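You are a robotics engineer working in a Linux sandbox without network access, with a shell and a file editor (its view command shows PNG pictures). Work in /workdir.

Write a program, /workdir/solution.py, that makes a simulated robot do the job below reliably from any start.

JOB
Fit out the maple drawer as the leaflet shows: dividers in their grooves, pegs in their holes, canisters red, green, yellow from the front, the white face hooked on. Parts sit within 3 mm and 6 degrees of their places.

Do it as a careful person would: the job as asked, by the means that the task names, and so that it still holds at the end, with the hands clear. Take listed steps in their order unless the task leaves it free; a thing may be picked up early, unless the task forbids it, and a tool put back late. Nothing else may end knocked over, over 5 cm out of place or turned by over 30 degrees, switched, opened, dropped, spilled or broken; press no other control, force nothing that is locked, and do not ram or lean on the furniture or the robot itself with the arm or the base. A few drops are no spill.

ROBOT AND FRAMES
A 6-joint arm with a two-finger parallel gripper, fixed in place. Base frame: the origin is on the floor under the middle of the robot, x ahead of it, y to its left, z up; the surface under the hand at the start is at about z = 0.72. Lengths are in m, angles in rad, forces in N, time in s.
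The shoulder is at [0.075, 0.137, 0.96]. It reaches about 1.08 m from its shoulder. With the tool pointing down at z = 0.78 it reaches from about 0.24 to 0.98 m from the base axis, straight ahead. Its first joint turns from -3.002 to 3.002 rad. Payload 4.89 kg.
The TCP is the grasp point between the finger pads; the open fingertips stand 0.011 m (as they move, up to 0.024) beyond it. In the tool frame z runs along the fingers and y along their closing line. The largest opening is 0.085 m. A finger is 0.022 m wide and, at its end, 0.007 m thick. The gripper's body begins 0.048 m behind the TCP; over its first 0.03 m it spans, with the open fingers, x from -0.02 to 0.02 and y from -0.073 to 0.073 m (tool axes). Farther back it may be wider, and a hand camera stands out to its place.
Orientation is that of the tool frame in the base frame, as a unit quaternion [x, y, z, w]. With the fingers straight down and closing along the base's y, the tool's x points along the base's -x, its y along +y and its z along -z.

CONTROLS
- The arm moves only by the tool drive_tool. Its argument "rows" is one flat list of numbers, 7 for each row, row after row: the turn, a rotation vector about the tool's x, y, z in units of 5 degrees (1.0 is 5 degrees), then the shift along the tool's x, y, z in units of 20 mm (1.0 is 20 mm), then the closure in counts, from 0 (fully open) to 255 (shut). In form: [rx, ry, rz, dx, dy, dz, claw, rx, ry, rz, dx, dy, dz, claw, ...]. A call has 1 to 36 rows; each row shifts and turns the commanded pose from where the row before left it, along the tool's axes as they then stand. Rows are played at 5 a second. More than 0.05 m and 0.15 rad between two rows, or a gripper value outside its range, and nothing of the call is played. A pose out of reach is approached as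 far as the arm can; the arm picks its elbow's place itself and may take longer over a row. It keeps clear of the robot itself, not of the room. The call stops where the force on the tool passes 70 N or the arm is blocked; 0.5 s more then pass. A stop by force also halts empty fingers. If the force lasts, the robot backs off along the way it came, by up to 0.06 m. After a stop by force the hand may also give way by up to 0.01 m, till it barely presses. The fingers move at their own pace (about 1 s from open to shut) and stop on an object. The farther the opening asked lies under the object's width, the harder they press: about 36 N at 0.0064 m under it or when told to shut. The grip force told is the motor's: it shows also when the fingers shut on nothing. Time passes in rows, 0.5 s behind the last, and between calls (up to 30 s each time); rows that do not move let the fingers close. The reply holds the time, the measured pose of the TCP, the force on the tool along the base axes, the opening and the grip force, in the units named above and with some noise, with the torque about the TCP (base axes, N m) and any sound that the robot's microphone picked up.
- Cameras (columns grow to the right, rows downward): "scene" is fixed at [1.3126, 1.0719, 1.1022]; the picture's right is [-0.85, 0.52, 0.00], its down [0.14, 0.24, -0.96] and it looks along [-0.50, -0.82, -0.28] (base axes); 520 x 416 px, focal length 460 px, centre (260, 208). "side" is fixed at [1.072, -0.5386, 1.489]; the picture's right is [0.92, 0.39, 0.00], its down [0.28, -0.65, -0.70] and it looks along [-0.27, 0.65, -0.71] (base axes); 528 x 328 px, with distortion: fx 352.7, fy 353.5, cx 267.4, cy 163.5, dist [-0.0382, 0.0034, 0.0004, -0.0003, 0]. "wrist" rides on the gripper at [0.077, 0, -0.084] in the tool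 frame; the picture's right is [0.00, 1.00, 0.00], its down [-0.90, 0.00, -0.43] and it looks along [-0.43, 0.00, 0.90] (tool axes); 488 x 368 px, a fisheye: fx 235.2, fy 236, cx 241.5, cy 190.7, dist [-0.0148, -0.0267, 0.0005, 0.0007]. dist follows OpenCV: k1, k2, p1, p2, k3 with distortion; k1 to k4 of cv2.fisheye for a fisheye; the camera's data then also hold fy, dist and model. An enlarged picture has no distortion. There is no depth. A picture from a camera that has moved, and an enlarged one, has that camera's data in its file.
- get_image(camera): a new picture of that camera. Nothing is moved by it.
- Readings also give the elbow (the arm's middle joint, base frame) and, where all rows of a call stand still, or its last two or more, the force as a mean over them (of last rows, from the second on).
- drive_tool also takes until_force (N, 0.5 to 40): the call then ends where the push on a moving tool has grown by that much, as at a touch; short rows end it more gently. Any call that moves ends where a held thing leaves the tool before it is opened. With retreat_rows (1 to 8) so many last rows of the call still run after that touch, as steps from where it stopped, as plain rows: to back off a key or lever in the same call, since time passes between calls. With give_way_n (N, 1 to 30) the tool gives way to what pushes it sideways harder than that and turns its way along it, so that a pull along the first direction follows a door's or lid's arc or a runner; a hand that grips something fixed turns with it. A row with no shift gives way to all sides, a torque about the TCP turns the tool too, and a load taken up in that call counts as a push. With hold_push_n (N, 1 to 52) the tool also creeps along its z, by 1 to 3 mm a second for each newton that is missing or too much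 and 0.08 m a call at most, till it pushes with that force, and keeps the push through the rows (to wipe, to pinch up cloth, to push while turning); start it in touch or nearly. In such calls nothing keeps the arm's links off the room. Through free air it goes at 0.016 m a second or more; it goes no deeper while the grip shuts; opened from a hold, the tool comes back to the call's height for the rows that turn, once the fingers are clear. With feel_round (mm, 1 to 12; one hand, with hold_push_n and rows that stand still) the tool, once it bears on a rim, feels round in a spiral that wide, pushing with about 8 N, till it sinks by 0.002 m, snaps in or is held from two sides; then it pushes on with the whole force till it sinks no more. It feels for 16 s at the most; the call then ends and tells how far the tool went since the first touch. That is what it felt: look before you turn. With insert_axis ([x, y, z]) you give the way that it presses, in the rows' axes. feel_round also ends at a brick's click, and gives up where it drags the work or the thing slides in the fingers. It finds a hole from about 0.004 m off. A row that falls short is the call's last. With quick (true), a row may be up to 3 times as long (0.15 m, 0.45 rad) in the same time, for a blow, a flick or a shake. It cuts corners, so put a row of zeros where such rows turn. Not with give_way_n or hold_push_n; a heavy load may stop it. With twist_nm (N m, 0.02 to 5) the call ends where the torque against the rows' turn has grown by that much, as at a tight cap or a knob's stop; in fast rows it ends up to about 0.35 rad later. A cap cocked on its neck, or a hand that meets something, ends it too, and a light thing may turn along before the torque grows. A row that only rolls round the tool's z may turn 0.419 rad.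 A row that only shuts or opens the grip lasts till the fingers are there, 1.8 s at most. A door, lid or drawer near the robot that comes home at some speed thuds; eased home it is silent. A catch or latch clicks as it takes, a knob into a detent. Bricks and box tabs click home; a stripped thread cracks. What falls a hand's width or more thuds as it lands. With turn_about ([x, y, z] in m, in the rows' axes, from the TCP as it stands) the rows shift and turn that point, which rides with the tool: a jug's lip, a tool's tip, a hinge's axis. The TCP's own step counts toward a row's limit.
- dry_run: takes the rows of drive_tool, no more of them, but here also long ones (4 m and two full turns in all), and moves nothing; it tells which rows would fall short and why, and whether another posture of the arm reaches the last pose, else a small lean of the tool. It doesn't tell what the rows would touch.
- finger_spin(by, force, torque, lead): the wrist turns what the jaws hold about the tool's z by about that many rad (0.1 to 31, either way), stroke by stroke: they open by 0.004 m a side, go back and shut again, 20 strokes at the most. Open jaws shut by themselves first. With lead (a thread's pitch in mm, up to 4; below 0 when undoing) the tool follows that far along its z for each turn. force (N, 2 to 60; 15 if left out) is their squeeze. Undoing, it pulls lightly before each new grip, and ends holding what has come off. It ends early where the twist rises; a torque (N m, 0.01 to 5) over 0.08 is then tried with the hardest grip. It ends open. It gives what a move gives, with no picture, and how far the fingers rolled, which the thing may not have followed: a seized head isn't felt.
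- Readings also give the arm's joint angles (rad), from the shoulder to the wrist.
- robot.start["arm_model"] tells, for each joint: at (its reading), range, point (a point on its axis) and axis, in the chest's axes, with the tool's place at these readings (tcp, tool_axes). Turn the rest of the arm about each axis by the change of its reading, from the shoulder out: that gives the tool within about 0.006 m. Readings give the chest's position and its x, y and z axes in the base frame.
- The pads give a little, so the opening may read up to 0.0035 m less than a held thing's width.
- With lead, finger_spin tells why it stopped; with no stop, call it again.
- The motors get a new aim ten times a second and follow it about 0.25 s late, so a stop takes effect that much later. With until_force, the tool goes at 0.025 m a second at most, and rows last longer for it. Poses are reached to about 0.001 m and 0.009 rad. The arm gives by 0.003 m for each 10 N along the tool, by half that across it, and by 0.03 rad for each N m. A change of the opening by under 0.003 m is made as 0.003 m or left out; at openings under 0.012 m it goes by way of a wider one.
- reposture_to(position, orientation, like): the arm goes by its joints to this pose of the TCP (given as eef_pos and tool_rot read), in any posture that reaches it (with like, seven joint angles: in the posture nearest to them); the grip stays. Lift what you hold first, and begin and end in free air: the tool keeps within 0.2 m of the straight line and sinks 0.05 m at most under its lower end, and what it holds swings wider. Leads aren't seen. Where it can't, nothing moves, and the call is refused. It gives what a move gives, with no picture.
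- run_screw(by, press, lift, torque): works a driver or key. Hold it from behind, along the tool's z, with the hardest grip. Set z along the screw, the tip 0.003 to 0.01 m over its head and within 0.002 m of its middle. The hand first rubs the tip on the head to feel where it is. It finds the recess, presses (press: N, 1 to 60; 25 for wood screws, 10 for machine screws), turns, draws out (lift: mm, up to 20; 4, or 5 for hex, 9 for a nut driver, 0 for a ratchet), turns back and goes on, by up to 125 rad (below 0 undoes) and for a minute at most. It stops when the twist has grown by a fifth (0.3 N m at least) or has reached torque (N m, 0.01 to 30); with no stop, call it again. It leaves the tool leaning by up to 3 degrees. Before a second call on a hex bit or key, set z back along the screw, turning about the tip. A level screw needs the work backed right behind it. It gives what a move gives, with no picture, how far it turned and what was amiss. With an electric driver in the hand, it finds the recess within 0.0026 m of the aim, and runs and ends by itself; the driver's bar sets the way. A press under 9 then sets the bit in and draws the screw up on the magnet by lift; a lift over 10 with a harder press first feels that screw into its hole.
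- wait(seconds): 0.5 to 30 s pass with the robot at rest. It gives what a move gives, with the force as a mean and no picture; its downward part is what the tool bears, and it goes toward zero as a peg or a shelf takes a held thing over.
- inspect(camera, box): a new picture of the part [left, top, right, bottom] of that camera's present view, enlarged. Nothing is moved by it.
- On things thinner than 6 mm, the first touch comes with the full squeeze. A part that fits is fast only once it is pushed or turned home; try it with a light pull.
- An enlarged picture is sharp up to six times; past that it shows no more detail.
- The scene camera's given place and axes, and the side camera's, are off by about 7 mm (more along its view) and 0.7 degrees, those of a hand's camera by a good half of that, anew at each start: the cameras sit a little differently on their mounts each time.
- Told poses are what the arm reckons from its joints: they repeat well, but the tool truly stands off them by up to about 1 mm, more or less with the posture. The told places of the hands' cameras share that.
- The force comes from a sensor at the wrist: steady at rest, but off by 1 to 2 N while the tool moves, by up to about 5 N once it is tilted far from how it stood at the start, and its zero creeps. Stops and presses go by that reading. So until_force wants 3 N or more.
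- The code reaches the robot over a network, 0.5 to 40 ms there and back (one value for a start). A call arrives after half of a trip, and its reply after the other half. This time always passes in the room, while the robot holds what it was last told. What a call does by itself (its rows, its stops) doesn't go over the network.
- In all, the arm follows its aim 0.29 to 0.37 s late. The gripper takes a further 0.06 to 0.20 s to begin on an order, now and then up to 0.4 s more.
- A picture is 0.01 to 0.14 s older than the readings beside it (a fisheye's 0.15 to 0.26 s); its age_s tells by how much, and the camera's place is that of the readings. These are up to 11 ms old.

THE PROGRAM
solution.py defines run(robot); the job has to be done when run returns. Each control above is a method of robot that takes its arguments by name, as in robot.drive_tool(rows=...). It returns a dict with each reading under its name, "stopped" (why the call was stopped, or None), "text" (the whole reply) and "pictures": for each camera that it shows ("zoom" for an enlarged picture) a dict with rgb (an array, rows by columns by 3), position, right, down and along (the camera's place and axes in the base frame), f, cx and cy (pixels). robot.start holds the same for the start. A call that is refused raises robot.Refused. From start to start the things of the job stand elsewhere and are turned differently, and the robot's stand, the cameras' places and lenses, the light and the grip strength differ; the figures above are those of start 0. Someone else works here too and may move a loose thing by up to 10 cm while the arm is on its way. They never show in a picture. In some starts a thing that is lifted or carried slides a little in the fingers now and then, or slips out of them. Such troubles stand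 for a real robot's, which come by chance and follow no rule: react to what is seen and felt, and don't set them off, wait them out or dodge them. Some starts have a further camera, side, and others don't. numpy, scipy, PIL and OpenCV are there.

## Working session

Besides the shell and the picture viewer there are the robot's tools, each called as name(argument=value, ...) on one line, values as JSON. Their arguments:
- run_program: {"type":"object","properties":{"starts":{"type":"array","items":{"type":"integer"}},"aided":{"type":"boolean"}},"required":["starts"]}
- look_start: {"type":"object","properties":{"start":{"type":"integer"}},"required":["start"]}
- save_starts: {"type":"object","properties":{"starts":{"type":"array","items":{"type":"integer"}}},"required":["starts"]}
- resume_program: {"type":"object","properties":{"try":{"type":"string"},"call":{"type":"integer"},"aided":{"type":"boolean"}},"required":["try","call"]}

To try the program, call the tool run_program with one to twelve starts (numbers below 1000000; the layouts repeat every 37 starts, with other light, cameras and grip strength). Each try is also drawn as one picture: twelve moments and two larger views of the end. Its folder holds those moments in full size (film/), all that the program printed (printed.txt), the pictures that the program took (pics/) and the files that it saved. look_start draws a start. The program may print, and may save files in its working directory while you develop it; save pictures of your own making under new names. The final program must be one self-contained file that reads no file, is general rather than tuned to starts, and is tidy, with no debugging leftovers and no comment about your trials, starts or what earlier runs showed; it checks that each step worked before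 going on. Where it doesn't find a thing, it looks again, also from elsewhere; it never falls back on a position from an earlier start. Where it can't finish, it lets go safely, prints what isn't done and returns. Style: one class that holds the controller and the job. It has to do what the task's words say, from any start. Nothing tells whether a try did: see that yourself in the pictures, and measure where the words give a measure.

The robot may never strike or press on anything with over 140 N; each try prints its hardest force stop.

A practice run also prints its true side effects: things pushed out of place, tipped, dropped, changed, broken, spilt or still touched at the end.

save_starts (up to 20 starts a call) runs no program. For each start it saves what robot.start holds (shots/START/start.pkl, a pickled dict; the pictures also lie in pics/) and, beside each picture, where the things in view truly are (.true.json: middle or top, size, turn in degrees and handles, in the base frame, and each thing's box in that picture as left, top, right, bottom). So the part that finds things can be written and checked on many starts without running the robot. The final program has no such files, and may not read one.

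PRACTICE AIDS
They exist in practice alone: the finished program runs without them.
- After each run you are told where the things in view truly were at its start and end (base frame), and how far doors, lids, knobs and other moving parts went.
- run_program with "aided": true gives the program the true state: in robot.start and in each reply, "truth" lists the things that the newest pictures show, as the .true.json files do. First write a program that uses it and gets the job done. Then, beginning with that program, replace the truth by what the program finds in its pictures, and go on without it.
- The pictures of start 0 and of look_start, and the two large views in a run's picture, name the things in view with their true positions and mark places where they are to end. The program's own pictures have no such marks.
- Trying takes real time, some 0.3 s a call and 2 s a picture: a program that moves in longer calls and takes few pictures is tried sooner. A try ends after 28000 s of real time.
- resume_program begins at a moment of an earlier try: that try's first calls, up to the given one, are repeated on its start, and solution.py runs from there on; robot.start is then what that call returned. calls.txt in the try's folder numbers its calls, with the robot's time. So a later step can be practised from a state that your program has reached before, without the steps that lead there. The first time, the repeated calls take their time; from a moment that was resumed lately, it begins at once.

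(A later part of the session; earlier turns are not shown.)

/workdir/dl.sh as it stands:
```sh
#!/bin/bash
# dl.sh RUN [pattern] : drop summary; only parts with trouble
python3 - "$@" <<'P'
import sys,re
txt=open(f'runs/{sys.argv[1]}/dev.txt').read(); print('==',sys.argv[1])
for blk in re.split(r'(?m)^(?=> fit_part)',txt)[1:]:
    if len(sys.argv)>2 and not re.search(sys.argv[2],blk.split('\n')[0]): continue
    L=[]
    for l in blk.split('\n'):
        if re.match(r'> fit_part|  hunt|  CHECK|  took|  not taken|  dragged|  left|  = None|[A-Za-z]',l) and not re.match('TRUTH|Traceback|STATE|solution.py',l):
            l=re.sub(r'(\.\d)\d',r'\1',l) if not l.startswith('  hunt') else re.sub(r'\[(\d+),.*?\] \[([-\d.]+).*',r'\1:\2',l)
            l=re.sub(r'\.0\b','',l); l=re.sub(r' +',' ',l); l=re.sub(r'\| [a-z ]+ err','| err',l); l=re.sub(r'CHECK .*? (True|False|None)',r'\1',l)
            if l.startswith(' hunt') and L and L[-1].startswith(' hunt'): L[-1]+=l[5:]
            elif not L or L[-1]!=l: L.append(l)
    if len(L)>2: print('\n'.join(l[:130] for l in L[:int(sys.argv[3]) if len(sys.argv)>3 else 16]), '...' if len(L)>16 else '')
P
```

```bash
cd /workdir && grep -h -B3 "^  took" runs/02[456]*/dev.txt | grep -v "^--" | paste - - - - | awk '{w1="";w2=""; for(i=1;i<=NF;i++){ if($i ~ /^w[0-9]/){w1=w2; w2=$i}; if($i=="open") o=$(i+1)}; print o, w2}' | sort -n | uniq -c | awk '$2>50' | awk '{printf "%s:%s(%s) ", $2,$3,$1}'; echo; ./dl.sh 026_start45 'peg 5' 22; ./dl.sh 026_start49 yellow 12
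```

```text
52:w45.1(1) 59:w44.8(2) 59:w45.2(1) 66:w51.9(3) 66:w52.1(2) 66:w53.1(1) 72:w51.8(3) 72:w51.9(40) 72:w52.0(38) 72:w52.1(22) 78:w64.0(2) 78:w64.1(2) 82:w67.9(1) 82:w68.0(1) 82:w68.3(1) 85:w51.9(7) 85:w52.0(3) 85:w52.1(1) 85:w52.5(1) 85:w54.1(1) 85:w64.0(2) 85:w64.1(1) 85:w64.7(1) 85:w65.1(1) 85:w65.6(1) 85:w66.2(1) 85:w79.6(1) 
== 026_start45
> fit_part peg 5 t510
 took cost 0 open 32 slant 0 grip (0 0 63|0 0 0) rest False
peg 5: DROPPED
 hunt 320:1.01 328:0.94
 True rel [-120. -231. 8.] tilt 91 | err [-0.9 -1. -0.1] tilt 90
 = None q0 (0 0 0|0 0 -0)
 not taken cost 58 open 23 slant 32 grip (23.2 4.1 45.7|10 60 -0) rest (0 0 0|0 0 0)
 hunt 339:0.94 347:0.89
 True rel [-120. -231. 8.] tilt 90 | err [-0.8 -0.9 -0.6] tilt 90
 = None q0 (0 0 0|-0 0 0)
 not taken cost 64 open 23 slant 32 grip (23.7 4.1 45.9|10 60 -0) rest (0 0 0|0 0 0)
 hunt 358:0.92 366:0.87
 True rel [-120. -231. 8.] tilt 91 | err [-0.7 -1. -0.3] tilt 90
 = None q0 (0 0 -0|0 0 -0)
 not taken cost 60 open 30 slant 32 grip (23.7 4.1 45.9|10 60 -0) rest (0 0 0|0 0 0)
 hunt 377:0.94 385:0.96
 True rel [-120. -231. 8.] tilt 91 | err [-0.9 -1. -0.6] tilt 90
 = None q0 (0 0 -0|-0 0 0)
 not taken cost 64 open 23 slant 32 grip (23.7 4.1 45.9|10 60 -0) rest (0 0 0|0 0 0)
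 hunt 396:0.96 404:0.96
 True rel [-120. -231. 8.] tilt 90 | err [-0.7 -0.9 -0.6] tilt 90
 = None q0 (0 -0 -0|0 0 0) ...
== 026_start49
> fit_part yellow canister t705
 took cost 14 open 72 slant 10 grip (-2 0 70.5|0 -10 0) rest False
yellow canister: DROPPED
 hunt 428:-0.01 436:0 444:-0 452:-0.04 460:0 468:0
yellow canister: the yellow canister was not found
 hunt 477:-0.01 485:0 493:-0.01 501:-0.01 509:0 517:-0
yellow canister: the yellow canister was not found
 hunt 526:-0.01 534:0 542:-0 550:-0.02 558:0 566:0
yellow canister: the yellow canister was not found
 hunt 575:-0 583:0 591:-0 599:-0.03 607:0 615:-0.01
yellow canister: the yellow canister was not found
 hunt 624:-0.01 632:0 640:-0.01 648:-0.01 656:0 664:0 
```

```bash
cd /workdir && ls && wc -l src/*.py && sed -n 1,400p src/a_geometry.py
```

```text
build.py
cases.pkl
dev.py
devlib.py
dl.sh
dr_all.py
drawers.pkl
drops.py
ed.py
efit.py
f2.py
f3.py
f4.py
fit_drawer.py
fit_rest.py
lay.py
layouts.pkl
lg.sh
lib0.py
mkD.sh
mock.py
mont.py
moved.py
ov.py
phys.py
pics
plan1.py
plan2.py
planD.py
plan_test.py
reach.py
runs
shots
solution.py
src
src_v1
src_v2
src_v3
src_v4
src_v5
src_v6
st.py
start0
t1.py
t10.py
t11.py
t12.py
t13.py
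t14.py
t15.py
t16.py
t17.py
t18.py
t19.py
t2.py
t20.py
t21.py
t22.py
t23.py
t24.py
t25.py
t3.py
t4.py
t5.py
t6.py
t7.py
t8.py
t9.py
tab.py
tab2.py
trace.py
view
   709 src/a_geometry.py
  1236 src/b_class.py
    88 src/z_dev.py
  2033 total
"""Fits out the maple drawer: dividers, pegs, canisters and the white face.

Lengths are in mm and angles in degrees, except where the robot is spoken to.
A pose is a 4 x 4 matrix. A thing's own frame lies in the middle of its foot,
with x along its length and z up.
"""
from functools import lru_cache, partial
from itertools import islice, product
from types import SimpleNamespace

import cv2
import numpy as np
from scipy.optimize import least_squares
from scipy.spatial import ConvexHull
from scipy.spatial.transform import Rotation

inv = np.linalg.inv

TABLE = 720.0
DOWN = np.diag([-1.0, 1.0, -1.0, 1.0])

# The drawer. Its x points to the front and its y to the peg board.
RIM, FLOOR, BOARD = 78.0, 8.0, 20.0
LONG_GROOVES = (-92.65, -26.55, 36.35)
SHORT_GROOVES = (-34.0, 34.0)
HOLES = tuple(product((-62.0, 0.0, 62.0), (123.0, 69.0)))
HOOKS = (-122.0, 122.0)
CANISTER_PLACES = {"red": 66.0, "green": 0.0, "yellow": -66.0}

# By how much a thing's likeness to its colour exceeds that of the table or the drawer: unsure, and sure.
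EXCESS = {"walnut": (0.015, 0.06), "red": (0.1, 0.3), "green": (0.06, 0.16), "yellow": (0.04, 0.14),
          "white": (0.06, 0.2)}


def frame(x=0.0, y=0.0, z=0.0, yaw=0.0, pitch=0.0, roll=0.0):
    pose = np.eye(4)
    pose[:3, :3] = Rotation.from_euler("ZYX", [yaw, pitch, roll], degrees=True).as_matrix()
    pose[:3, 3] = x, y, z
    return pose


def rigid(position, axes):
    pose = np.eye(4)
    pose[:3, :3] = Rotation.from_matrix(axes).as_matrix()
    pose[:3, 3] = position
    return pose


def twist(change):
    """The pose of a shift and a rotation vector in rad."""
    return rigid(change[:3], Rotation.from_rotvec(change[3:]).as_matrix())


def shifted(pose, x=0.0, y=0.0, z=0.0):
    """The pose moved along the base axes."""
    return frame(x, y, z) @ pose


def carried(pose, points):
    return np.asarray(points, float) @ pose[:3, :3].T + pose[:3, 3]


def heading(pose):
    return float(np.degrees(np.arctan2(pose[1, 0], pose[0, 0])))


def levelled(pose):
    return frame(*pose[:3, 3], yaw=heading(pose))


def apart(one, other):
    """Distance and angle between two poses."""
    turn = Rotation.from_matrix(one[:3, :3].T @ other[:3, :3]).magnitude()
    return float(np.linalg.norm(one[:3, 3] - other[:3, 3])), float(np.degrees(turn))


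def between(start, end, count):
    """So many evenly spaced poses after the start, the last of them the end."""
    turn = Rotation.from_matrix(start[:3, :3].T @ end[:3, :3]).as_rotvec()
    return [rigid((1 - share) * start[:3, 3] + share * end[:3, 3],
                  start[:3, :3] @ Rotation.from_rotvec(share * turn).as_matrix())
            for share in np.arange(1, count + 1) / count]


def ramp(value, low, high):
    return np.clip((value - low) / (high - low), 0.0, 1.0)


def chain(points, closed=False):
    points = [np.array(point, float) for point in points]
    return list(zip(points, points[1:] + points[:closed]))


def rectangle(x0, x1, y0, y1, z):
    return chain([(x0, y0, z), (x1, y0, z), (x1, y1, z), (x0, y1, z)], closed=True)


def ring(x, y, z, radius, count=12):
    return [(x + radius * np.cos(angle), y + radius * np.sin(angle), z)
            for angle in np.arange(count) * 2 * np.pi / count]


def lattice(*ranges):
    return list(product(*(np.linspace(*span) for span in ranges)))


def corners(box):
    return list(product(*zip(*box)))


def shape(colour, borders=(), creases=(), cloud=(), boxes=(), marks=None, patches=(), moat=(), telltales=()):
    """The model of a thing.

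    borders: edges that have the thing's colour to their left, seen from above.
    creases: edges about whose sides nothing is known.
    cloud:   points whose convex hull gives the silhouette.
    boxes:   solid parts, which hide what lies behind them.
    marks:   level edges by which it is searched for; the borders if left out.
    patches, moat: points that have its colour, and points that don't.
    telltales: edges that tell which way up it is.
    """
    def array(items, *form):
        return np.array(list(items), float).reshape(-1, *form)

    return SimpleNamespace(
        colour=colour, borders=array(borders, 2, 3), creases=array(creases, 2, 3),
        cloud=array(cloud, 3), boxes=array(boxes, 2, 3),
        marks=array(borders if marks is None else marks, 2, 3),
        patches=array(patches, 3), moat=array(moat, 3), telltales=array(telltales, 2, 3))


def middle_of(model):
    return (model.cloud.min(0) + model.cloud.max(0)) / 2


def drawer_shape():
    half = 4.6

    def groove(at, wall, depth, along):
        ends = [(wall, at - along), (wall + depth, at - along), (wall + depth, at + along), (wall, at + along)]
        return [(x, y, RIM) for x, y in ends]

    back = [point for y in LONG_GROOVES[::-1] for point in groove(y, -100, -4, -half)]
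    side = [(x, y, z) for at in SHORT_GROOVES for y, x, z in groove(at, -150, -4, half)]
    front = [point for y in LONG_GROOVES for point in groove(y, 100, 4, half)]
    outer = [(112, -133), (112, -162), (-112, -162), (-112, 162), (112, 162), (112, 133), (100, 133),
             (100, 150), (-100, 150)]
    frame_top = [(x, y, RIM) for x, y in outer] + back + [(-100, -150, RIM)] + side
    frame_top += [(100, -150, RIM), (100, -133, RIM)]
    front_top = [(112, 111, RIM), (112, -111, RIM), (100, -111, RIM)] + front + [(100, 111, RIM)]
    holes = [edge for x, y in HOLES for edge in chain(ring(x, y, BOARD, 4.35)[::-1], closed=True)]
    creases = [((-100, 41.9, BOARD), (100, 41.9, BOARD))]
    for sign in (-half, half):
        creases += [((x, y + sign, RIM), (x, y + sign, FLOOR)) for x in (-100, 100) for y in LONG_GROOVES]
        creases += [((x + sign, -150, RIM), (x + sign, -150, FLOOR)) for x in SHORT_GROOVES]
    boxes = [((-112, -162, 0), (-104, 162, RIM)), ((104, -111, 0), (112, 111, RIM)),
             ((104, -162, 0), (112, 162, RIM - 6)), ((-112, -162, 0), (112, -154, RIM)),
             ((-112, 150, 0), (112, 162, RIM)), ((-112, 41.9, 0), (112, 162, BOARD))]
    cuts = [-150] + [y + sign for y in LONG_GROOVES for sign in (-half, half)] + [150]
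    for low, high in zip(cuts[::2], cuts[1::2]):
        boxes += [((-112, low, 0), (-100, high, RIM)), ((100, max(low, -111), 0), (112, min(high, 111), RIM))]
    cuts = [-112] + [x + sign for x in SHORT_GROOVES for sign in (-half, half)] + [112]
    boxes += [((low, -162, 0), (high, -150, RIM)) for low, high in zip(cuts[::2], cuts[1::2])]
    rim = rectangle(-112, 112, -162, 162, RIM) + rectangle(-100, 100, -150, 150, RIM)
    return shape("maple", borders=chain(frame_top[::-1], True) + chain(front_top[::-1], True) + holes,
                 creases=creases, boxes=boxes, marks=rim + holes,
                 patches=lattice((-106, 106, 2), (-156, 156, 9), (RIM, RIM, 1)))


def divider_shape(length, notches):
    """A notch is given by its x and the z of the edge that it is cut into."""
    box = ((-length / 2, -4, 0), (length / 2, 4, 45))
    cuts = [((x + side, -4, z), (x + side, 4, z)) for x, z in notches for side in (-4.6, 4.6)]
    rims = [edge for (x, z), y in product(notches, (-4, 4))
            for edge in chain([(x - 4.6, y, z), (x - 4.6, y, 22.5), (x + 4.6, y, 22.5), (x + 4.6, y, z)])]
    ends = [((x, -4, 45), (x, 4, 45)) for x in (-length / 2, length / 2)]
    return shape("walnut", creases=[cut for cut in cuts if cut[0][2]] + ends, cloud=corners(box), boxes=[box],
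                 telltales=cuts + rims,
                 marks=rectangle(-length / 2, length / 2, -4, 4, 45),
                 patches=lattice((4 - length / 2, length / 2 - 4, 12), (0, 0, 1), (45, 45, 1)),
                 moat=lattice((-length / 2 - 8, length / 2 + 8, 2), (-2, 2, 2), (45, 45, 1)))


def peg_shape():
    top = ring(0, 0, 66, 6.6, 16)
    return shape("walnut", creases=chain(top, closed=True), boxes=[((-4, -4, 11), (4, 4, 65))],
                 cloud=ring(0, 0, 11.2, 7.9, 32) + ring(0, 0, 63, 7.9, 32) + ring(0, 0, 66, 6.6, 32),
                 marks=chain(ring(0, 0, 66, 7.0, 12), closed=True),
                 telltales=chain(ring(0, 0, 0, 3.6), closed=True) + list(zip(ring(0, 0, 1, 4), ring(0, 0, 10, 4))),
                 patches=ring(0, 0, 66, 4, 4) + [(0, 0, 30), (0, 0, 48)])


def rounded(box, radius):
    """Points that span a box with rounded edges."""
    ball = [point for lift in np.radians((-90, -60, -30, 0, 30, 60, 90))
            for point in ring(0, 0, radius * np.sin(lift), radius * np.cos(lift))]
    return [np.add(corner, point) for corner in corners(np.add(box, [[radius], [-radius]])) for point in ball]


def canister_shape(colour):
    lid, tin = ((-32, -26, 54), (32, 26, 68)), ((-31.4, -25.4, 0), (31.4, 25.4, 56))
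    return shape(colour, cloud=rounded(lid, 4) + rounded(tin, 5.5),
                 boxes=[((-30, -24, 2), (30, 24, 66))], marks=rectangle(-31, 31, -25, 25, 67),
                 telltales=rectangle(-32, 32, -26, 26, 54) + rectangle(-32, 32, -26, 26, 52.2),
                 patches=lattice((-27, 27, 3), (-21, 21, 3), (68, 68, 1)) + lattice((-24, 24, 2), (-18, 18, 2), (8, 8, 1)))


def face_shape():
    """The hooks are on its -y side and the handle is on the other."""
    board = ((-170, -9, 0), (170, 9, 90))
    hooks = [edge for x in HOOKS
             for edge in chain([(x - 10, -9, 72.5), (x - 10, -25.5, 72.5), (x + 10, -25.5, 72.5), (x + 10, -9, 72.5)])]
    top = rectangle(-170, 170, -9, 9, 90)
    bar = [((-50, y, z), (50, y, z)) for y, z, _ in ring(29.5, 45, 0, 4, 4)]
    tabs = [edge for x in HOOKS
            for edge in chain([(x - 10, -25.5, 72.5), (x - 10, -25.5, 60), (x + 10, -25.5, 60), (x + 10, -25.5, 72.5)])]
    fittings = [((x - 10, -25.5, 60), (x + 10, -9, 72.5)) for x in HOOKS] + [((-50, 25.5, 41), (50, 33.5, 49))]
    fittings += [((x - 3, 9, 42), (x + 3, 26, 48)) for x in (-32, 32)]
    return shape("white", creases=top + hooks, cloud=corners(board), marks=top + hooks,
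                 boxes=[board] + fittings, telltales=hooks + tabs + bar,
                 patches=lattice((-165, 165, 12), (-5, 5, 2), (90, 90, 1)),
                 moat=lattice((-178, 178, 2), (-5, 5, 3), (90, 90, 1)))


def leaflet_shape():
    """It leans back to its -x side and is wide along its y."""
    panel = [(-56.5, -210, 263), (96.5, -210, 2), (96.5, 210, 2), (-56.5, 210, 263)]
    return shape("white", borders=chain(panel, closed=True), marks=[panel[1:3], panel[::3]],
                 patches=[(x, y, z) for x, z in ((-52, 258), (92, 8)) for y in np.linspace(-203, 203, 8)],
                 moat=[(x, y, z) for x, z in ((-52, 258), (92, 8)) for y in (-220, 220)])


def joined(members, *extra_marks):
    """One model to search for, of several (shape, pose) that stand together."""
    return shape(members[0][0].colour,
                 marks=[edge for model, pose in members for edge in carried(pose, model.marks)] + list(extra_marks),
                 patches=[point for model, pose in members for point in carried(pose, model.patches)],
                 moat=[point for model, pose in members for point in carried(pose, model.moat)])


def hand_boxes(opening):
    """The gripper's solid parts in the tool frame."""
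    tip, inner = fingertip(opening), opening / 2
    boxes = [((-22, -75, -100), (22, 75, -44))]
    for near, far in (((-12, inner - 1.0, tip - 39), (12, inner + 17, tip + 1)),
                      ((-21, min(inner - 2.5, 20), -60), (21, 75, tip - 33))):
        boxes += [(near, far), ((near[0], -far[1], near[2]), (far[0], -near[1], far[2]))]
    return np.array(boxes, float)


def fingertip(opening):
    """How far the fingertips stand beyond the TCP."""
    return float(np.interp(opening, (16, 35, 52, 64, 85), (24, 23, 20.4, 17.6, 10.5)))


def hidden(eye, points, boxes):
    """Which of the points lie behind one of the boxes."""
    rays = (points - eye)[:, None]
    rays = np.where(abs(rays) < 1e-9, 1e-9, rays)
    one, other = (boxes[:, 0] + 0.2 - eye) / rays, (boxes[:, 1] - 0.2 - eye) / rays
    enter, leave = np.minimum(one, other).max(2), np.maximum(one, other).min(2)
    return ((enter < leave) & (enter < 1) & (leave > 0)).any(1)


def pixels(view, points):
    """Where points of the camera's frame show in its picture."""
    return points[..., :2] / np.maximum(points[..., 2:], 1.0) * view.focal + view.centre


def sample(image, places):
    places = places.astype(np.float32)
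    return cv2.remap(image, places[..., 0], places[..., 1], cv2.INTER_LINEAR, borderMode=cv2.BORDER_REPLICATE)


def likeness(colour, rgb):
    """A measure that is higher on a thing of that colour than on what is round it."""
    red, green, blue = np.moveaxis(rgb + 4.0, -1, 0)
    if colour == "walnut":
        return (np.log(red / green) - 0.3 * np.log(green / blue)) / 2
    if colour == "red":
        return (red - green) / (red + green)
    if colour == "green":
        return (green - red) / (red + green)
    if colour == "yellow":
        return (green - blue) / (green + blue + 20) - 1.5 * abs(red - green) / (red + green + 20)
    return np.log(blue if colour == "white" else red + green) / 2


def coloured(colour, rgb):
    """How well each pixel has that colour, from 0 to 1."""
    warm, yellow = likeness("red", rgb), likeness("red", rgb[..., (1, 2, 0)])
    if colour == "walnut":
        return ramp(warm, 0.10, 0.17) * ramp(warm, 0.5, 0.4)
    if colour == "red":
        return ramp(warm, 0.30, 0.45)
    if colour == "green":
        return ramp(warm, -0.12, -0.22)
    if colour == "yellow":
        return ramp(yellow, 0.20, 0.32) * ramp(warm, 0.26, 0.18)
    bright = rgb.sum(-1) / np.median(rgb.sum(-1))
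    if colour == "maple":
        return ramp(yellow, 0.02, 0.06) * ramp(bright, 0.9, 1.2)
    return ramp(abs(warm) + abs(yellow), 0.18, 0.10) * ramp(bright, 1.1, 1.4)


def scan(view, model, around, reach, turns, count=3):
    """The likeliest poses of an upright thing within reach of a pose, best first.

    The picture is redrawn from above at each height of the model; the model is
    then laid over it at every place and turn, first coarsely and then finely.
    """
    step, stride, bins = 1.25, 3, 8
    spacing = max(3.0, np.linalg.norm(np.diff(model.marks, axis=1), axis=2).sum() / 150)
    points, normals = [], []
    for start, end in model.marks:
        length = np.linalg.norm(end - start)
        number = max(round(length / spacing), 3 if length > 6 else 1)
        points += [start + (end - start) * (k + 0.5) / number for k in range(number)]
        normals += [np.arctan2(*(end - start)[1::-1]) + np.pi / 2] * number
    groups = [np.array(points), model.patches, model.moat]
    radius = max(np.hypot(*group[:, :2].T).max() for group in groups if len(group))
    span, rim = int(reach / step), int(radius / step) + 2 * stride + 2
    axis = np.arange(-span - rim, span + rim + 1) * step
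    to_camera, centre = inv(view.camera), around[:3, 3]
    tone = coloured(model.colour, view.image).astype(np.float32)
    layers = {}
    for height in np.unique(np.concatenate(groups)[:, 2]):
        grid = np.stack(np.broadcast_arrays(axis[None], axis[:, None], height), -1) + centre
        places = pixels(view, carried(to_camera, grid))
        seen = ((places > 2) & (places < np.array(view.image.shape[1::-1]) - 3)).all(-1)
        layers[height, "tone"] = [sample(tone, places) * seen] * 2
        if height in groups[0][:, 2]:
            flat = cv2.GaussianBlur(np.log(sample(view.image, places) + 12.0), (0, 0), 0.7)
            across, along = (cv2.Sobel(flat, cv2.CV_32F, *order) / 8 for order in ((1, 0), (0, 1)))
            total = (across ** 2 + along ** 2).sum(-1) + 1e-9
            for k in range(bins):
                energy = ((across * np.cos(k * np.pi / bins) + along * np.sin(k * np.pi / bins)) ** 2).sum(-1)
                edge = (np.tanh(np.sqrt(energy) / 0.08) * (energy / total) ** 4 * seen).astype(np.float32)
                layers[height, k] = [edge, cv2.dilate(edge, np.ones((stride, stride), np.uint8))]

    def scores(yaw, column, row, half, pace):
        turned, means = frame(yaw=yaw), []
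        kinds = np.round((np.array(normals) + np.radians(yaw)) * bins / np.pi).astype(int) % bins
        for group, keys in zip(groups, (kinds, ["tone"] * len(groups[1]), ["tone"] * len(groups[2]))):
            total = 0.0
            for (x, y, _), height, key in zip(np.round(carried(turned, group) / step).astype(int), group[:, 2], keys):
                x, y = x + column + span + rim, y + row + span + rim
                total = total + layers[height, key][pace > 1][y - half:y + half + 1:pace, x - half:x + half + 1:pace]
            means.append(total / max(len(group), 1))
        return means[0] * (0.15 + 0.85 * means[1]) * (1 - 0.4 * means[2])

    pitch = min(np.degrees(stride * step / radius), 8.0)
    yaws = heading(around) + np.linspace(-turns, turns, 2 * int(np.ceil(turns / pitch)) + 1)
    coarse = np.array([scores(yaw, 0, 0, span, stride) for yaw in yaws])
    found = []
    for _ in range(count):
        k, row, column = np.unravel_index(coarse.argmax(), coarse.shape)
        others = abs((yaws - yaws[k] + 180) % 360 - 180) < 30
        coarse[others, max(row - 3, 0):row + 4, max(column - 3, 0):column + 4] = 0
        row, column = row * stride - span, column * stride - span
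        near = yaws[k] + np.linspace(-pitch, pitch, 7 if turns else 1) * bool(turns)
        fine = np.array([scores(yaw, column, row, stride + 1, 1) for yaw in near])
        k, down, right = np.unravel_index(fine.argmax(), fine.shape)
        offset = (np.array([column + right, row + down]) - stride - 1) * step
        found.append((float(fine.max()), frame(*(centre[:2] + offset), centre[2], near[k])))
    return sorted(found, key=lambda item: -item[0])


def match(view, model, pose, reach, blockers):
    """Looks for a model's edges in a picture, within reach of where the pose puts them."""
    placed = inv(view.camera) @ pose
    outline = np.zeros((0, 2, 3))
    if len(model.cloud):
        flat = pixels(view, carried(placed, model.cloud)).astype(np.float32)
        hull = model.cloud[cv2.convexHull(flat, clockwise=True, returnPoints=False)[:, 0]]
        outline = np.stack([hull, np.roll(hull, -1, 0)], 1)
    edges = np.concatenate([outline, model.borders, model.creases])
    sided = np.arange(len(edges)) < len(outline) + len(model.borders)
    lengths = np.linalg.norm(np.diff(pixels(view, carried(placed, edges)), axis=1)[:, 0], axis=1)
    counts = np.clip(np.round(lengths / 5), 1, 120).astype(int)
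    owner = np.repeat(np.arange(len(edges)), counts)
    shares = np.concatenate([(np.arange(count) + 0.5) / count for count in counts])
    run = edges[owner, 1] - edges[owner, 0]
    points = edges[owner, 0] + shares[:, None] * run
    seen = carried(placed, points)
    places = pixels(view, seen)
    tangents = pixels(view, carried(placed, points + 1e-3 * run)) - places
    tangents /= np.linalg.norm(tangents, axis=1, keepdims=True) + 1e-12
    keep = (places > 4).all(1) & (places < np.array(view.image.shape[1::-1]) - 5).all(1) & (seen[:, 2] > 20)
    for boxes, where in [(model.boxes, pose), (hand_boxes(view.opening), view.tool), *blockers]:
        local = inv(where)
        keep[keep] = ~hidden(carried(local, view.camera[:3, 3]), carried(local @ pose, points[keep]), boxes)
    if not keep.any():
        return None
    owner, points, seen, places, tangents = (item[keep] for item in (owner, points, seen, places, tangents))
    normals = np.stack([-tangents[:, 1], tangents[:, 0]], 1)
    scale = view.focal / seen[:, 2]
    width = np.maximum(reach * scale, 1.75)
    steps = np.arange(-int(2 * width.max()) - 5, int(2 * width.max()) + 6) * 0.5
    profile = sum(sample(view.image, (places + side * tangents)[:, None] + steps[:, None] * normals[:, None])
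```

```bash
cd /workdir && sed -n 400,720p src/a_geometry.py
```

```text
    profile = sum(sample(view.image, (places + side * tangents)[:, None] + steps[:, None] * normals[:, None])
                  for side in (-1.2, 0, 1.2)) / 3
    slope = np.linalg.norm(profile[:, 5:-3] - profile[:, 3:-5], axis=2) / (profile[:, 4:-4].mean(2) / 200 + 0.4)
    like = likeness(model.colour, profile)
    fitting = np.where(sided[owner, None], 0.1 + 0.9 * ramp(like[:, :-8] - like[:, 8:], 0.0, 0.03), 1.0)
    steps = steps[4:-4]
    peaks = (slope[:, 1:-1] >= slope[:, :-2]) & (slope[:, 1:-1] >= slope[:, 2:]) & (abs(steps[1:-1]) <= width[:, None])
    strength = (slope * fitting)[:, 1:-1] * peaks
    best = (np.sqrt(strength) * np.exp(-0.3 * (steps[1:-1] / width[:, None]) ** 2)).argmax(1)
    each = np.arange(len(best))
    before, top, after = (slope[each, best + k] for k in range(3))
    offsets = steps[best + 1] + 0.25 * np.clip((before - after) / np.minimum(before - 2 * top + after, -1e-6), -1, 1)
    pull = scale[:, None] * np.c_[normals, -(normals * seen[:, :2]).sum(1) / seen[:, 2]]
    return SimpleNamespace(
        points=points, seen=seen, places=places, pull=pull, offsets=offsets, width=width, scale=scale,
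        trust=ramp(strength[each, best], 3.0, 15.0), sided=sided[owner],
        share=np.minimum(lengths[owner] / 5, 1.0) / np.sqrt(np.maximum(np.bincount(owner)[owner], 4) / 4))


def fit(views, model, pose, spread, reaches=(4, 2, 1, 0.5, 0.5), blockers=(), pivot=None, lens_spread=None):
    """Refines a pose till the model's edges lie on those of the pictures.

    spread tells how far it may be off (mm and degrees), in the pivot's frame.
    With lens_spread, the error of the camera's mount is found with it.
    """
    pivot = pose if pivot is None else pivot
    spread = np.r_[spread, (0,) * 6 if lens_spread is None else lens_spread] * np.tile([1, 1, 1] + [np.pi / 180] * 3, 2)
    stiffness = 1 / np.maximum(spread, 1e-7) ** 2
    change, start, quality, found = np.zeros(12), inv(pivot) @ pose, 0.0, []
    for reach in reaches:
        pose, rows, found = pivot @ twist(change[:6]) @ start, [], []
        for view in views:
            view = SimpleNamespace(**{**vars(view), "camera": view.camera @ twist(change[6:])})
            hits = match(view, model, pose, reach, blockers)
            if hits is not None:
                pull = hits.pull @ (inv(view.camera) @ pivot)[:3, :3]
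                lever = carried(inv(pivot) @ pose, hits.points) - change[:3]
                rows.append(np.c_[pull, np.cross(lever, pull), -hits.pull, -np.cross(hits.seen, hits.pull)])
                found.append(hits)
        if not found:
            return SimpleNamespace(pose=pose, lens=np.eye(4), quality=0.0, hits=[])
        rows = np.concatenate(rows)
        offsets, width, scale, trust, share, sided = (
            np.concatenate([getattr(hits, name) for hits in found])
            for name in ("offsets", "width", "scale", "trust", "share", "sided"))
        noise, step = np.hypot(0.4, 0.05 * scale), np.zeros(12)
        for slack in (1.0, 0.6, 0.4, 0.3, 0.25, 0.25):
            miss = offsets - rows @ step
            weights = trust * share / noise ** 2 / (1 + (miss / np.maximum(slack * width, noise)) ** 2) ** 2
            step = np.linalg.solve(rows.T @ (rows * weights[:, None]) + np.diag(stiffness),
                                   rows.T @ (weights * offsets) - stiffness * change)
        change += step
        close = abs(offsets - rows @ step) < np.maximum(1.0, 0.3 * scale)
        quality = float((close * trust)[sided].mean()) if sided.any() else 0.0
    return SimpleNamespace(pose=pivot @ twist(change[:6]) @ start, lens=twist(change[6:]), quality=quality, hits=found)


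def slide(views, model, pose, axis, span, blockers=()):
    """Moves a long thing along one of its axes till its ends agree with the pictures too."""
    def support(offset):
        moved = pose @ frame(*(offset * np.eye(3)[axis]))
        found = [hits for view in views if (hits := match(view, model, moved, pace, blockers)) is not None]
        score = sum((hits.trust * hits.share * np.exp(-(hits.offsets / hits.width) ** 2)).sum() for hits in found)
        return score / (sum(hits.share.sum() for hits in found) + 1.0) - 0.01 * abs(offset) / span

    pace = span / 12
    return pose @ frame(*(max(np.linspace(-span, span, 25), key=support) * np.eye(3)[axis]))


def render(view, solids):
    """For each pixel, the depth of the nearest of the (box, pose) pairs and a number for its side."""
    size = view.image.shape[:2]
    flat = (np.indices(size)[::-1].reshape(2, -1).T - view.centre) / view.focal
    rays = np.c_[flat, np.ones(len(flat))].T.astype(np.float32)
    depth, sides = np.full(len(flat), 5000.0), np.full(len(flat), -1)
    for number, (box, pose) in enumerate(solids):
        local = (inv(pose) @ view.camera).astype(np.float32)
        ends = (np.array(box, np.float32) - local[:3, 3])[..., None] / (local[:3, :3] @ rays + 1e-9)
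        entries = np.minimum(*ends)
        enter = entries.max(0)
        hit = (enter < np.maximum(*ends).min(0)) & (enter > 0) & (enter < depth)
        depth[hit], sides[hit] = enter[hit], 3 * number + entries[:, hit].argmax(0)
    return depth.reshape(size), sides.reshape(size)


def strange_colour(view, model, plain, others):
    """Votes from -1 to 1 on whether pixels have more of a thing's colour than the surface that should show there.

    There are none on the others, which may have that colour too.
    """
    hand = [(box, view.tool) for box in hand_boxes(view.opening)]
    depth, sides = render(view, plain + [(np.add(box, [[-2], [2]]), pose) for box, pose in others + hand])
    like, votes = cv2.GaussianBlur(likeness(model.colour, view.image), (0, 0), 1.0), np.zeros(depth.shape)
    for side in np.unique(sides[(sides >= 0) & (sides < 3 * len(plain))]):
        surface = sides == side
        votes[surface] = 2 * ramp(like[surface] - np.percentile(like[surface], 40), *EXCESS[model.colour]) - 1
    return depth, votes


def skin(cloud, count, random):
    """Points spread evenly over a convex hull, and the outward normals there."""
    hull = ConvexHull(cloud)
    facets = cloud[hull.simplices]
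    areas = np.linalg.norm(np.cross(facets[:, 1] - facets[:, 0], facets[:, 2] - facets[:, 0]), axis=1)
    drawn = random.choice(len(areas), 20 * count, p=areas / areas.sum())
    points = np.einsum("ni,nij->nj", random.dirichlet((1, 1, 1), len(drawn)), facets[drawn])
    chosen, distances = [], np.full(len(points), np.inf)
    for _ in range(count):
        chosen.append(distances.argmax())
        distances = np.minimum(distances, np.linalg.norm(points - points[chosen[-1]], axis=1))
    return points[chosen], hull.equations[drawn[chosen], :3]


def as_blockers(solids):
    return [(np.array([box], float), where) for box, where in solids]


def fit_freely(views, model, pose, blockers):
    """Fits a thing that may lie any way up."""
    extents, spread = np.ptp(model.cloud, axis=0), (8, 8, 8, 12, 12, 12)
    reaches = (12, 8, 5, 3, 2) if extents.max() > 250 else (5, 3, 2)
    pose = fit(views, model, pose, spread, reaches, blockers, pivot=pose @ frame(*middle_of(model))).pose
    pose = slide(views, model, pose, extents.argmax(), extents.max() / 7, blockers)
    return fit(views, model, pose, spread, (2, 1.2, 0.7), blockers, pivot=pose @ frame(*middle_of(model)))


def right_way_up(views, model, pose, blockers):
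    """Of the poses that give a thing about the same outline, the fit that shows its telltales."""
    centre, extents = frame(*middle_of(model)), np.ptp(model.cloud, axis=0)
    signs = shape(model.colour, creases=model.telltales, boxes=model.boxes)
    flips = [rigid((0, 0, 0), axes) for axes in Rotation.create_group("O").as_matrix()
             if (abs(axes) @ extents / extents).max() < 1.35]

    def support(found):
        seen = [match(view, signs, found.pose, 1.0, blockers) for view in views if len(signs.creases)]
        seen = [hits for hits in seen if hits is not None]
        shown = sum(((hits.trust - 0.4) * hits.share).sum() for hits in seen)
        return shown / (sum(hits.share.sum() for hits in seen) + 10) + found.quality + 0.04 * found.pose[2, 2]

    poses = [pose @ centre @ flip @ inv(centre) for flip in flips]
    reaches = [(2, 1.2, 0.7) if abs(abs(flip[:3, :3]) @ extents - extents).max() < 5 else (8, 5, 3, 2, 1.2, 0.7)
               for flip in flips]
    return max((fit(views, model, flipped, (2 * reach[0],) * 6, reach, blockers, pose @ centre)
                for flipped, reach in zip(poses, reaches)), key=support)


def hunt(views, model, around, reach, plain, others, guesses):
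    """The likeliest poses of a thing that may lie any way up within reach of a point, best first.

    Poses are drawn at random where the pictures show its colour, and are then
    shaken and sifted till their outlines take in the most votes. The best of
    them, and the guesses, are fitted to the edges.
    """
    random = np.random.default_rng(0)
    maps = [(view, *strange_colour(view, model, plain, others)) for view in views]
    middle, half = middle_of(model), np.ptp(model.cloud, axis=0) / 2
    points, normals = skin(model.cloud - middle, 160, random)
    levers = np.sqrt(half @ half - half ** 2)

    def votes_at(spots):
        for view, depth, votes in maps:
            seen = carried(inv(view.camera), spots)
            places = pixels(view, seen).round().astype(int)
            columns, rows = np.moveaxis(np.clip(places, 0, np.array(depth.shape[::-1]) - 1), -1, 0)
            shown = (columns == places[..., 0]) & (rows == places[..., 1]) & (seen[..., 2] < depth[rows, columns] + 3)
            yield view, votes[rows, columns] * shown

    def scores(centres, turns, number=None):
        axes = turns.as_matrix().transpose(0, 2, 1)
        spots, total = centres[:, None] + points[:number] @ axes, 0.0
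        for view, votes in votes_at(spots):
            toward = turns.inv().apply(view.camera[:3, 3] - centres)
            facing = np.maximum(toward @ normals[:number].T / np.linalg.norm(toward, axis=1, keepdims=True), 0)
            total += 4 * (votes * facing).mean(1) / len(maps)
        return total - 0.02 * np.maximum(TABLE - 2 - spots[..., 2].min(1), 0)

    spots = random.uniform((-reach, -reach, 2), (reach, reach, 130), (300000, 3)) + (*around[:2], TABLE)
    odds = np.maximum(sum(votes for _, votes in votes_at(spots)), 0) ** 4 + 1e-9
    centres, turns = random.choice(spots, 20000, p=odds / odds.sum()), Rotation.random(20000, random)
    keep = np.argsort(-scores(centres, turns, 40))[:800]
    centres, turns = centres[keep], turns[keep]
    best = scores(centres, turns)
    for step in np.geomspace(9, 1, 140):
        keep = np.argsort(-best)[:int(40 + 50 * step)]
        centres, turns, best = centres[keep], turns[keep], best[keep]
        shifts, spins = step * random.random((2, len(keep), 3)) ** 2 * random.choice((-1.5, 1.5), (2, len(keep), 3))
        moved, turned = centres + turns.apply(shifts * np.cbrt(half / 8)), turns * Rotation.from_rotvec(spins / levers)
        tried = scores(moved, turned)
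        better = (tried > best)[:, None]
        centres, best = np.where(better, moved, centres), np.maximum(tried, best)
        turns = Rotation.from_quat(np.where(better, turned.as_quat(), turns.as_quat()))
    poses, extents = [], np.einsum("nij,j,nkj->nik", turns.as_matrix(), half, turns.as_matrix())
    while len(poses) < 6 and best.max() > 0:
        first = best.argmax()
        poses.append(rigid(centres[first], turns[first].as_matrix()) @ frame(*-middle))
        best[np.linalg.norm(centres - centres[first], axis=1) + abs(extents - extents[first]).max((1, 2)) < 8] = 0
    fits = [fit_freely(views, model, pose, as_blockers(plain + others)) for pose in poses + guesses]
    best = scores(np.array([carried(found.pose, middle) for found in fits]),
                  Rotation.from_matrix([found.pose[:3, :3] for found in fits]))
    return sorted(((float(score * found.quality), found.pose) for score, found in zip(best, fits)),
                  key=lambda item: -item[0])


def beads(start, end, radius):
    """Spheres (x, y, z, radius) that fill a rod."""
    count = int(np.linalg.norm(np.subtract(end, start)) / (0.6 * radius)) + 2
    return np.c_[np.linspace(start, end, count), np.full(count, radius)]


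def moved_beads(pose, spheres):
    return np.c_[carried(pose, spheres[:, :3]), spheres[:, 3]]


@lru_cache(256)
def hand_beads(opening):
    tip, side = fingertip(opening), opening / 2
    rods = [((0, 0, -65), (0, 0, -90), 24), ((0, 0, -120), (0, 0, -242), 42),
            ((80, 0, -101), (80, 0, -101), 21), ((-42, 0, -102), (-42, 0, -102), 24)]
    for sign in (-1, 1):
        rods += [((x, sign * (side + 4), tip - 4), (x, sign * (side + 4), tip - 16), 4) for x in (-7, 0, 7)]
        rods += [((x, sign * (side + 7), tip - 22), (x, sign * (side + 7), tip - 40), 7) for x in (-5, 5)]
        rods += [((0, sign * (side + 12), tip - 52), (0, sign * 52, -80), 20)]
    tips = [(x, sign * (side + y), tip, 0) for x, sign, y in product((-11, 11), (-1, 1), (0, 7))]
    return np.concatenate([beads(*rod) for rod in rods] + [tips])


def box_beads(box):
    """Spheres that cover a box's faces."""
    low, high = np.array(box, float)
    points = np.array(lattice(*((a, b, int((b - a) / 12) + 2) for a, b in zip(low, high))))
    points = points[((points == low) | (points == high)).any(1)]
    return np.c_[points, np.zeros(len(points))]


def arm_beads(base, tool):
    """Spheres that fill the arm's links with the tool at a pose; None if it can't get there."""
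    upper, fore, offset, up = 425.0, 392.0, 133.5, np.array([0.0, 0.0, 1.0])
    wrist = tool[:3, 3] - 242 * tool[:3, 2] - base
    radius = np.hypot(*wrist[:2])
    if radius < offset + 40:
        return None
    swing = np.arctan2(wrist[1], wrist[0]) - np.arcsin(offset / radius)
    ahead, left = np.array([np.cos(swing), np.sin(swing), 0]), np.array([-np.sin(swing), np.cos(swing), 0])
    link = np.cross(tool[:3, 2], left)
    if np.linalg.norm(link) < 0.3:
        return None
    link /= np.linalg.norm(link)
    end = wrist - 100 * link - offset * left
    span = np.linalg.norm(end)
    if not 160 < span < upper + fore - 3 or link @ tool[:3, 0] > np.cos(np.radians(10)):
        return None
    rise = np.arctan2(end[2], end @ ahead) + np.arccos((upper ** 2 + span ** 2 - fore ** 2) / (2 * upper * span))
    elbow = upper * (np.cos(rise) * ahead + np.sin(rise) * up)
    rods = [(138 * left, elbow + 138 * left, 52), (elbow + 150 * left, elbow, 60), (elbow, end, 42),
            (end - 15 * left, end + offset * left, 45), (end + offset * left, wrist, 45)]
    return np.concatenate([beads(base + start, base + stop, size) for start, stop, size in rods])


def clearances(points, obstacles):
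    """How far each point is from the nearest of the (box, pose) pairs; below zero inside one."""
    boxes, poses = (np.array(column, float) for column in zip(*obstacles))
    local = (points - poses[:, None, :3, 3]) @ poses[:, :3, :3]
    x, y, z = np.moveaxis(np.maximum(boxes[:, :1] - local, local - boxes[:, 1:]), -1, 0)
    outside = np.sqrt(np.maximum(x, 0) ** 2 + np.maximum(y, 0) ** 2 + np.maximum(z, 0) ** 2)
    return (outside + np.minimum(np.maximum(np.maximum(x, y), z), 0)).min(0)


def gap(spheres, obstacles):
    """The least distance between spheres and (box, pose) pairs."""
    if not obstacles:
        return 1000.0
    return float((clearances(spheres[:, :3], obstacles) - spheres[:, 3]).min())


def backed_off(tools, checks):
    """Draws tools back along their fingers till they pass the checks, each of spheres against (box, pose) pairs.

    Only those that then have room are returned.
    """
    tools, lack = np.array(tools), np.ones(len(tools))
    for attempt in range(10):
        tight = np.flatnonzero(lack > 0)
        if len(tight):
            tools[tight, :3, 3] -= (lack[tight, None] + 0.3 * attempt) * tools[tight, :3, 2] * (attempt > 0)
            gaps = []
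            for spheres, obstacles in checks:
                points = spheres[:, :3] @ tools[tight, :3, :3].transpose(0, 2, 1) + tools[tight, None, :3, 3]
                gaps.append(clearances(points.reshape(-1, 3), obstacles).reshape(len(tight), -1) - spheres[:, 3])
            lack[tight] = 2.1 - np.hstack(gaps).min(1)
    return tools[lack <= 0]


def grip_at(x, z, tilt=0.0, yaw=0.0):
    """A tool pose in a thing's frame; a positive tilt leans the wrist to the camera's side."""
    return frame(yaw=yaw) @ frame(x, 0, z, pitch=-tilt) @ DOWN


def hold(cost, grasp, opening, askew=np.eye(4)):
    """A way to take a part: the tool comes to grip in its frame, and has it at grasp once the fingers have squared it."""
    return SimpleNamespace(cost=cost, grip=askew @ grasp, grasp=grasp, opening=opening)


def slant(tool):
    """How far a tool is from pointing straight down."""
    return float(np.degrees(np.arccos(np.clip(-tool[2, 2], -1, 1))))


def hover_over(tool):
    """From where the fingers go to a grip: back, and up as far as that keeps them either side of the part."""
    return tool @ frame(16 * tool[2, 0], 0, 16 * tool[2, 2] - 30)
```

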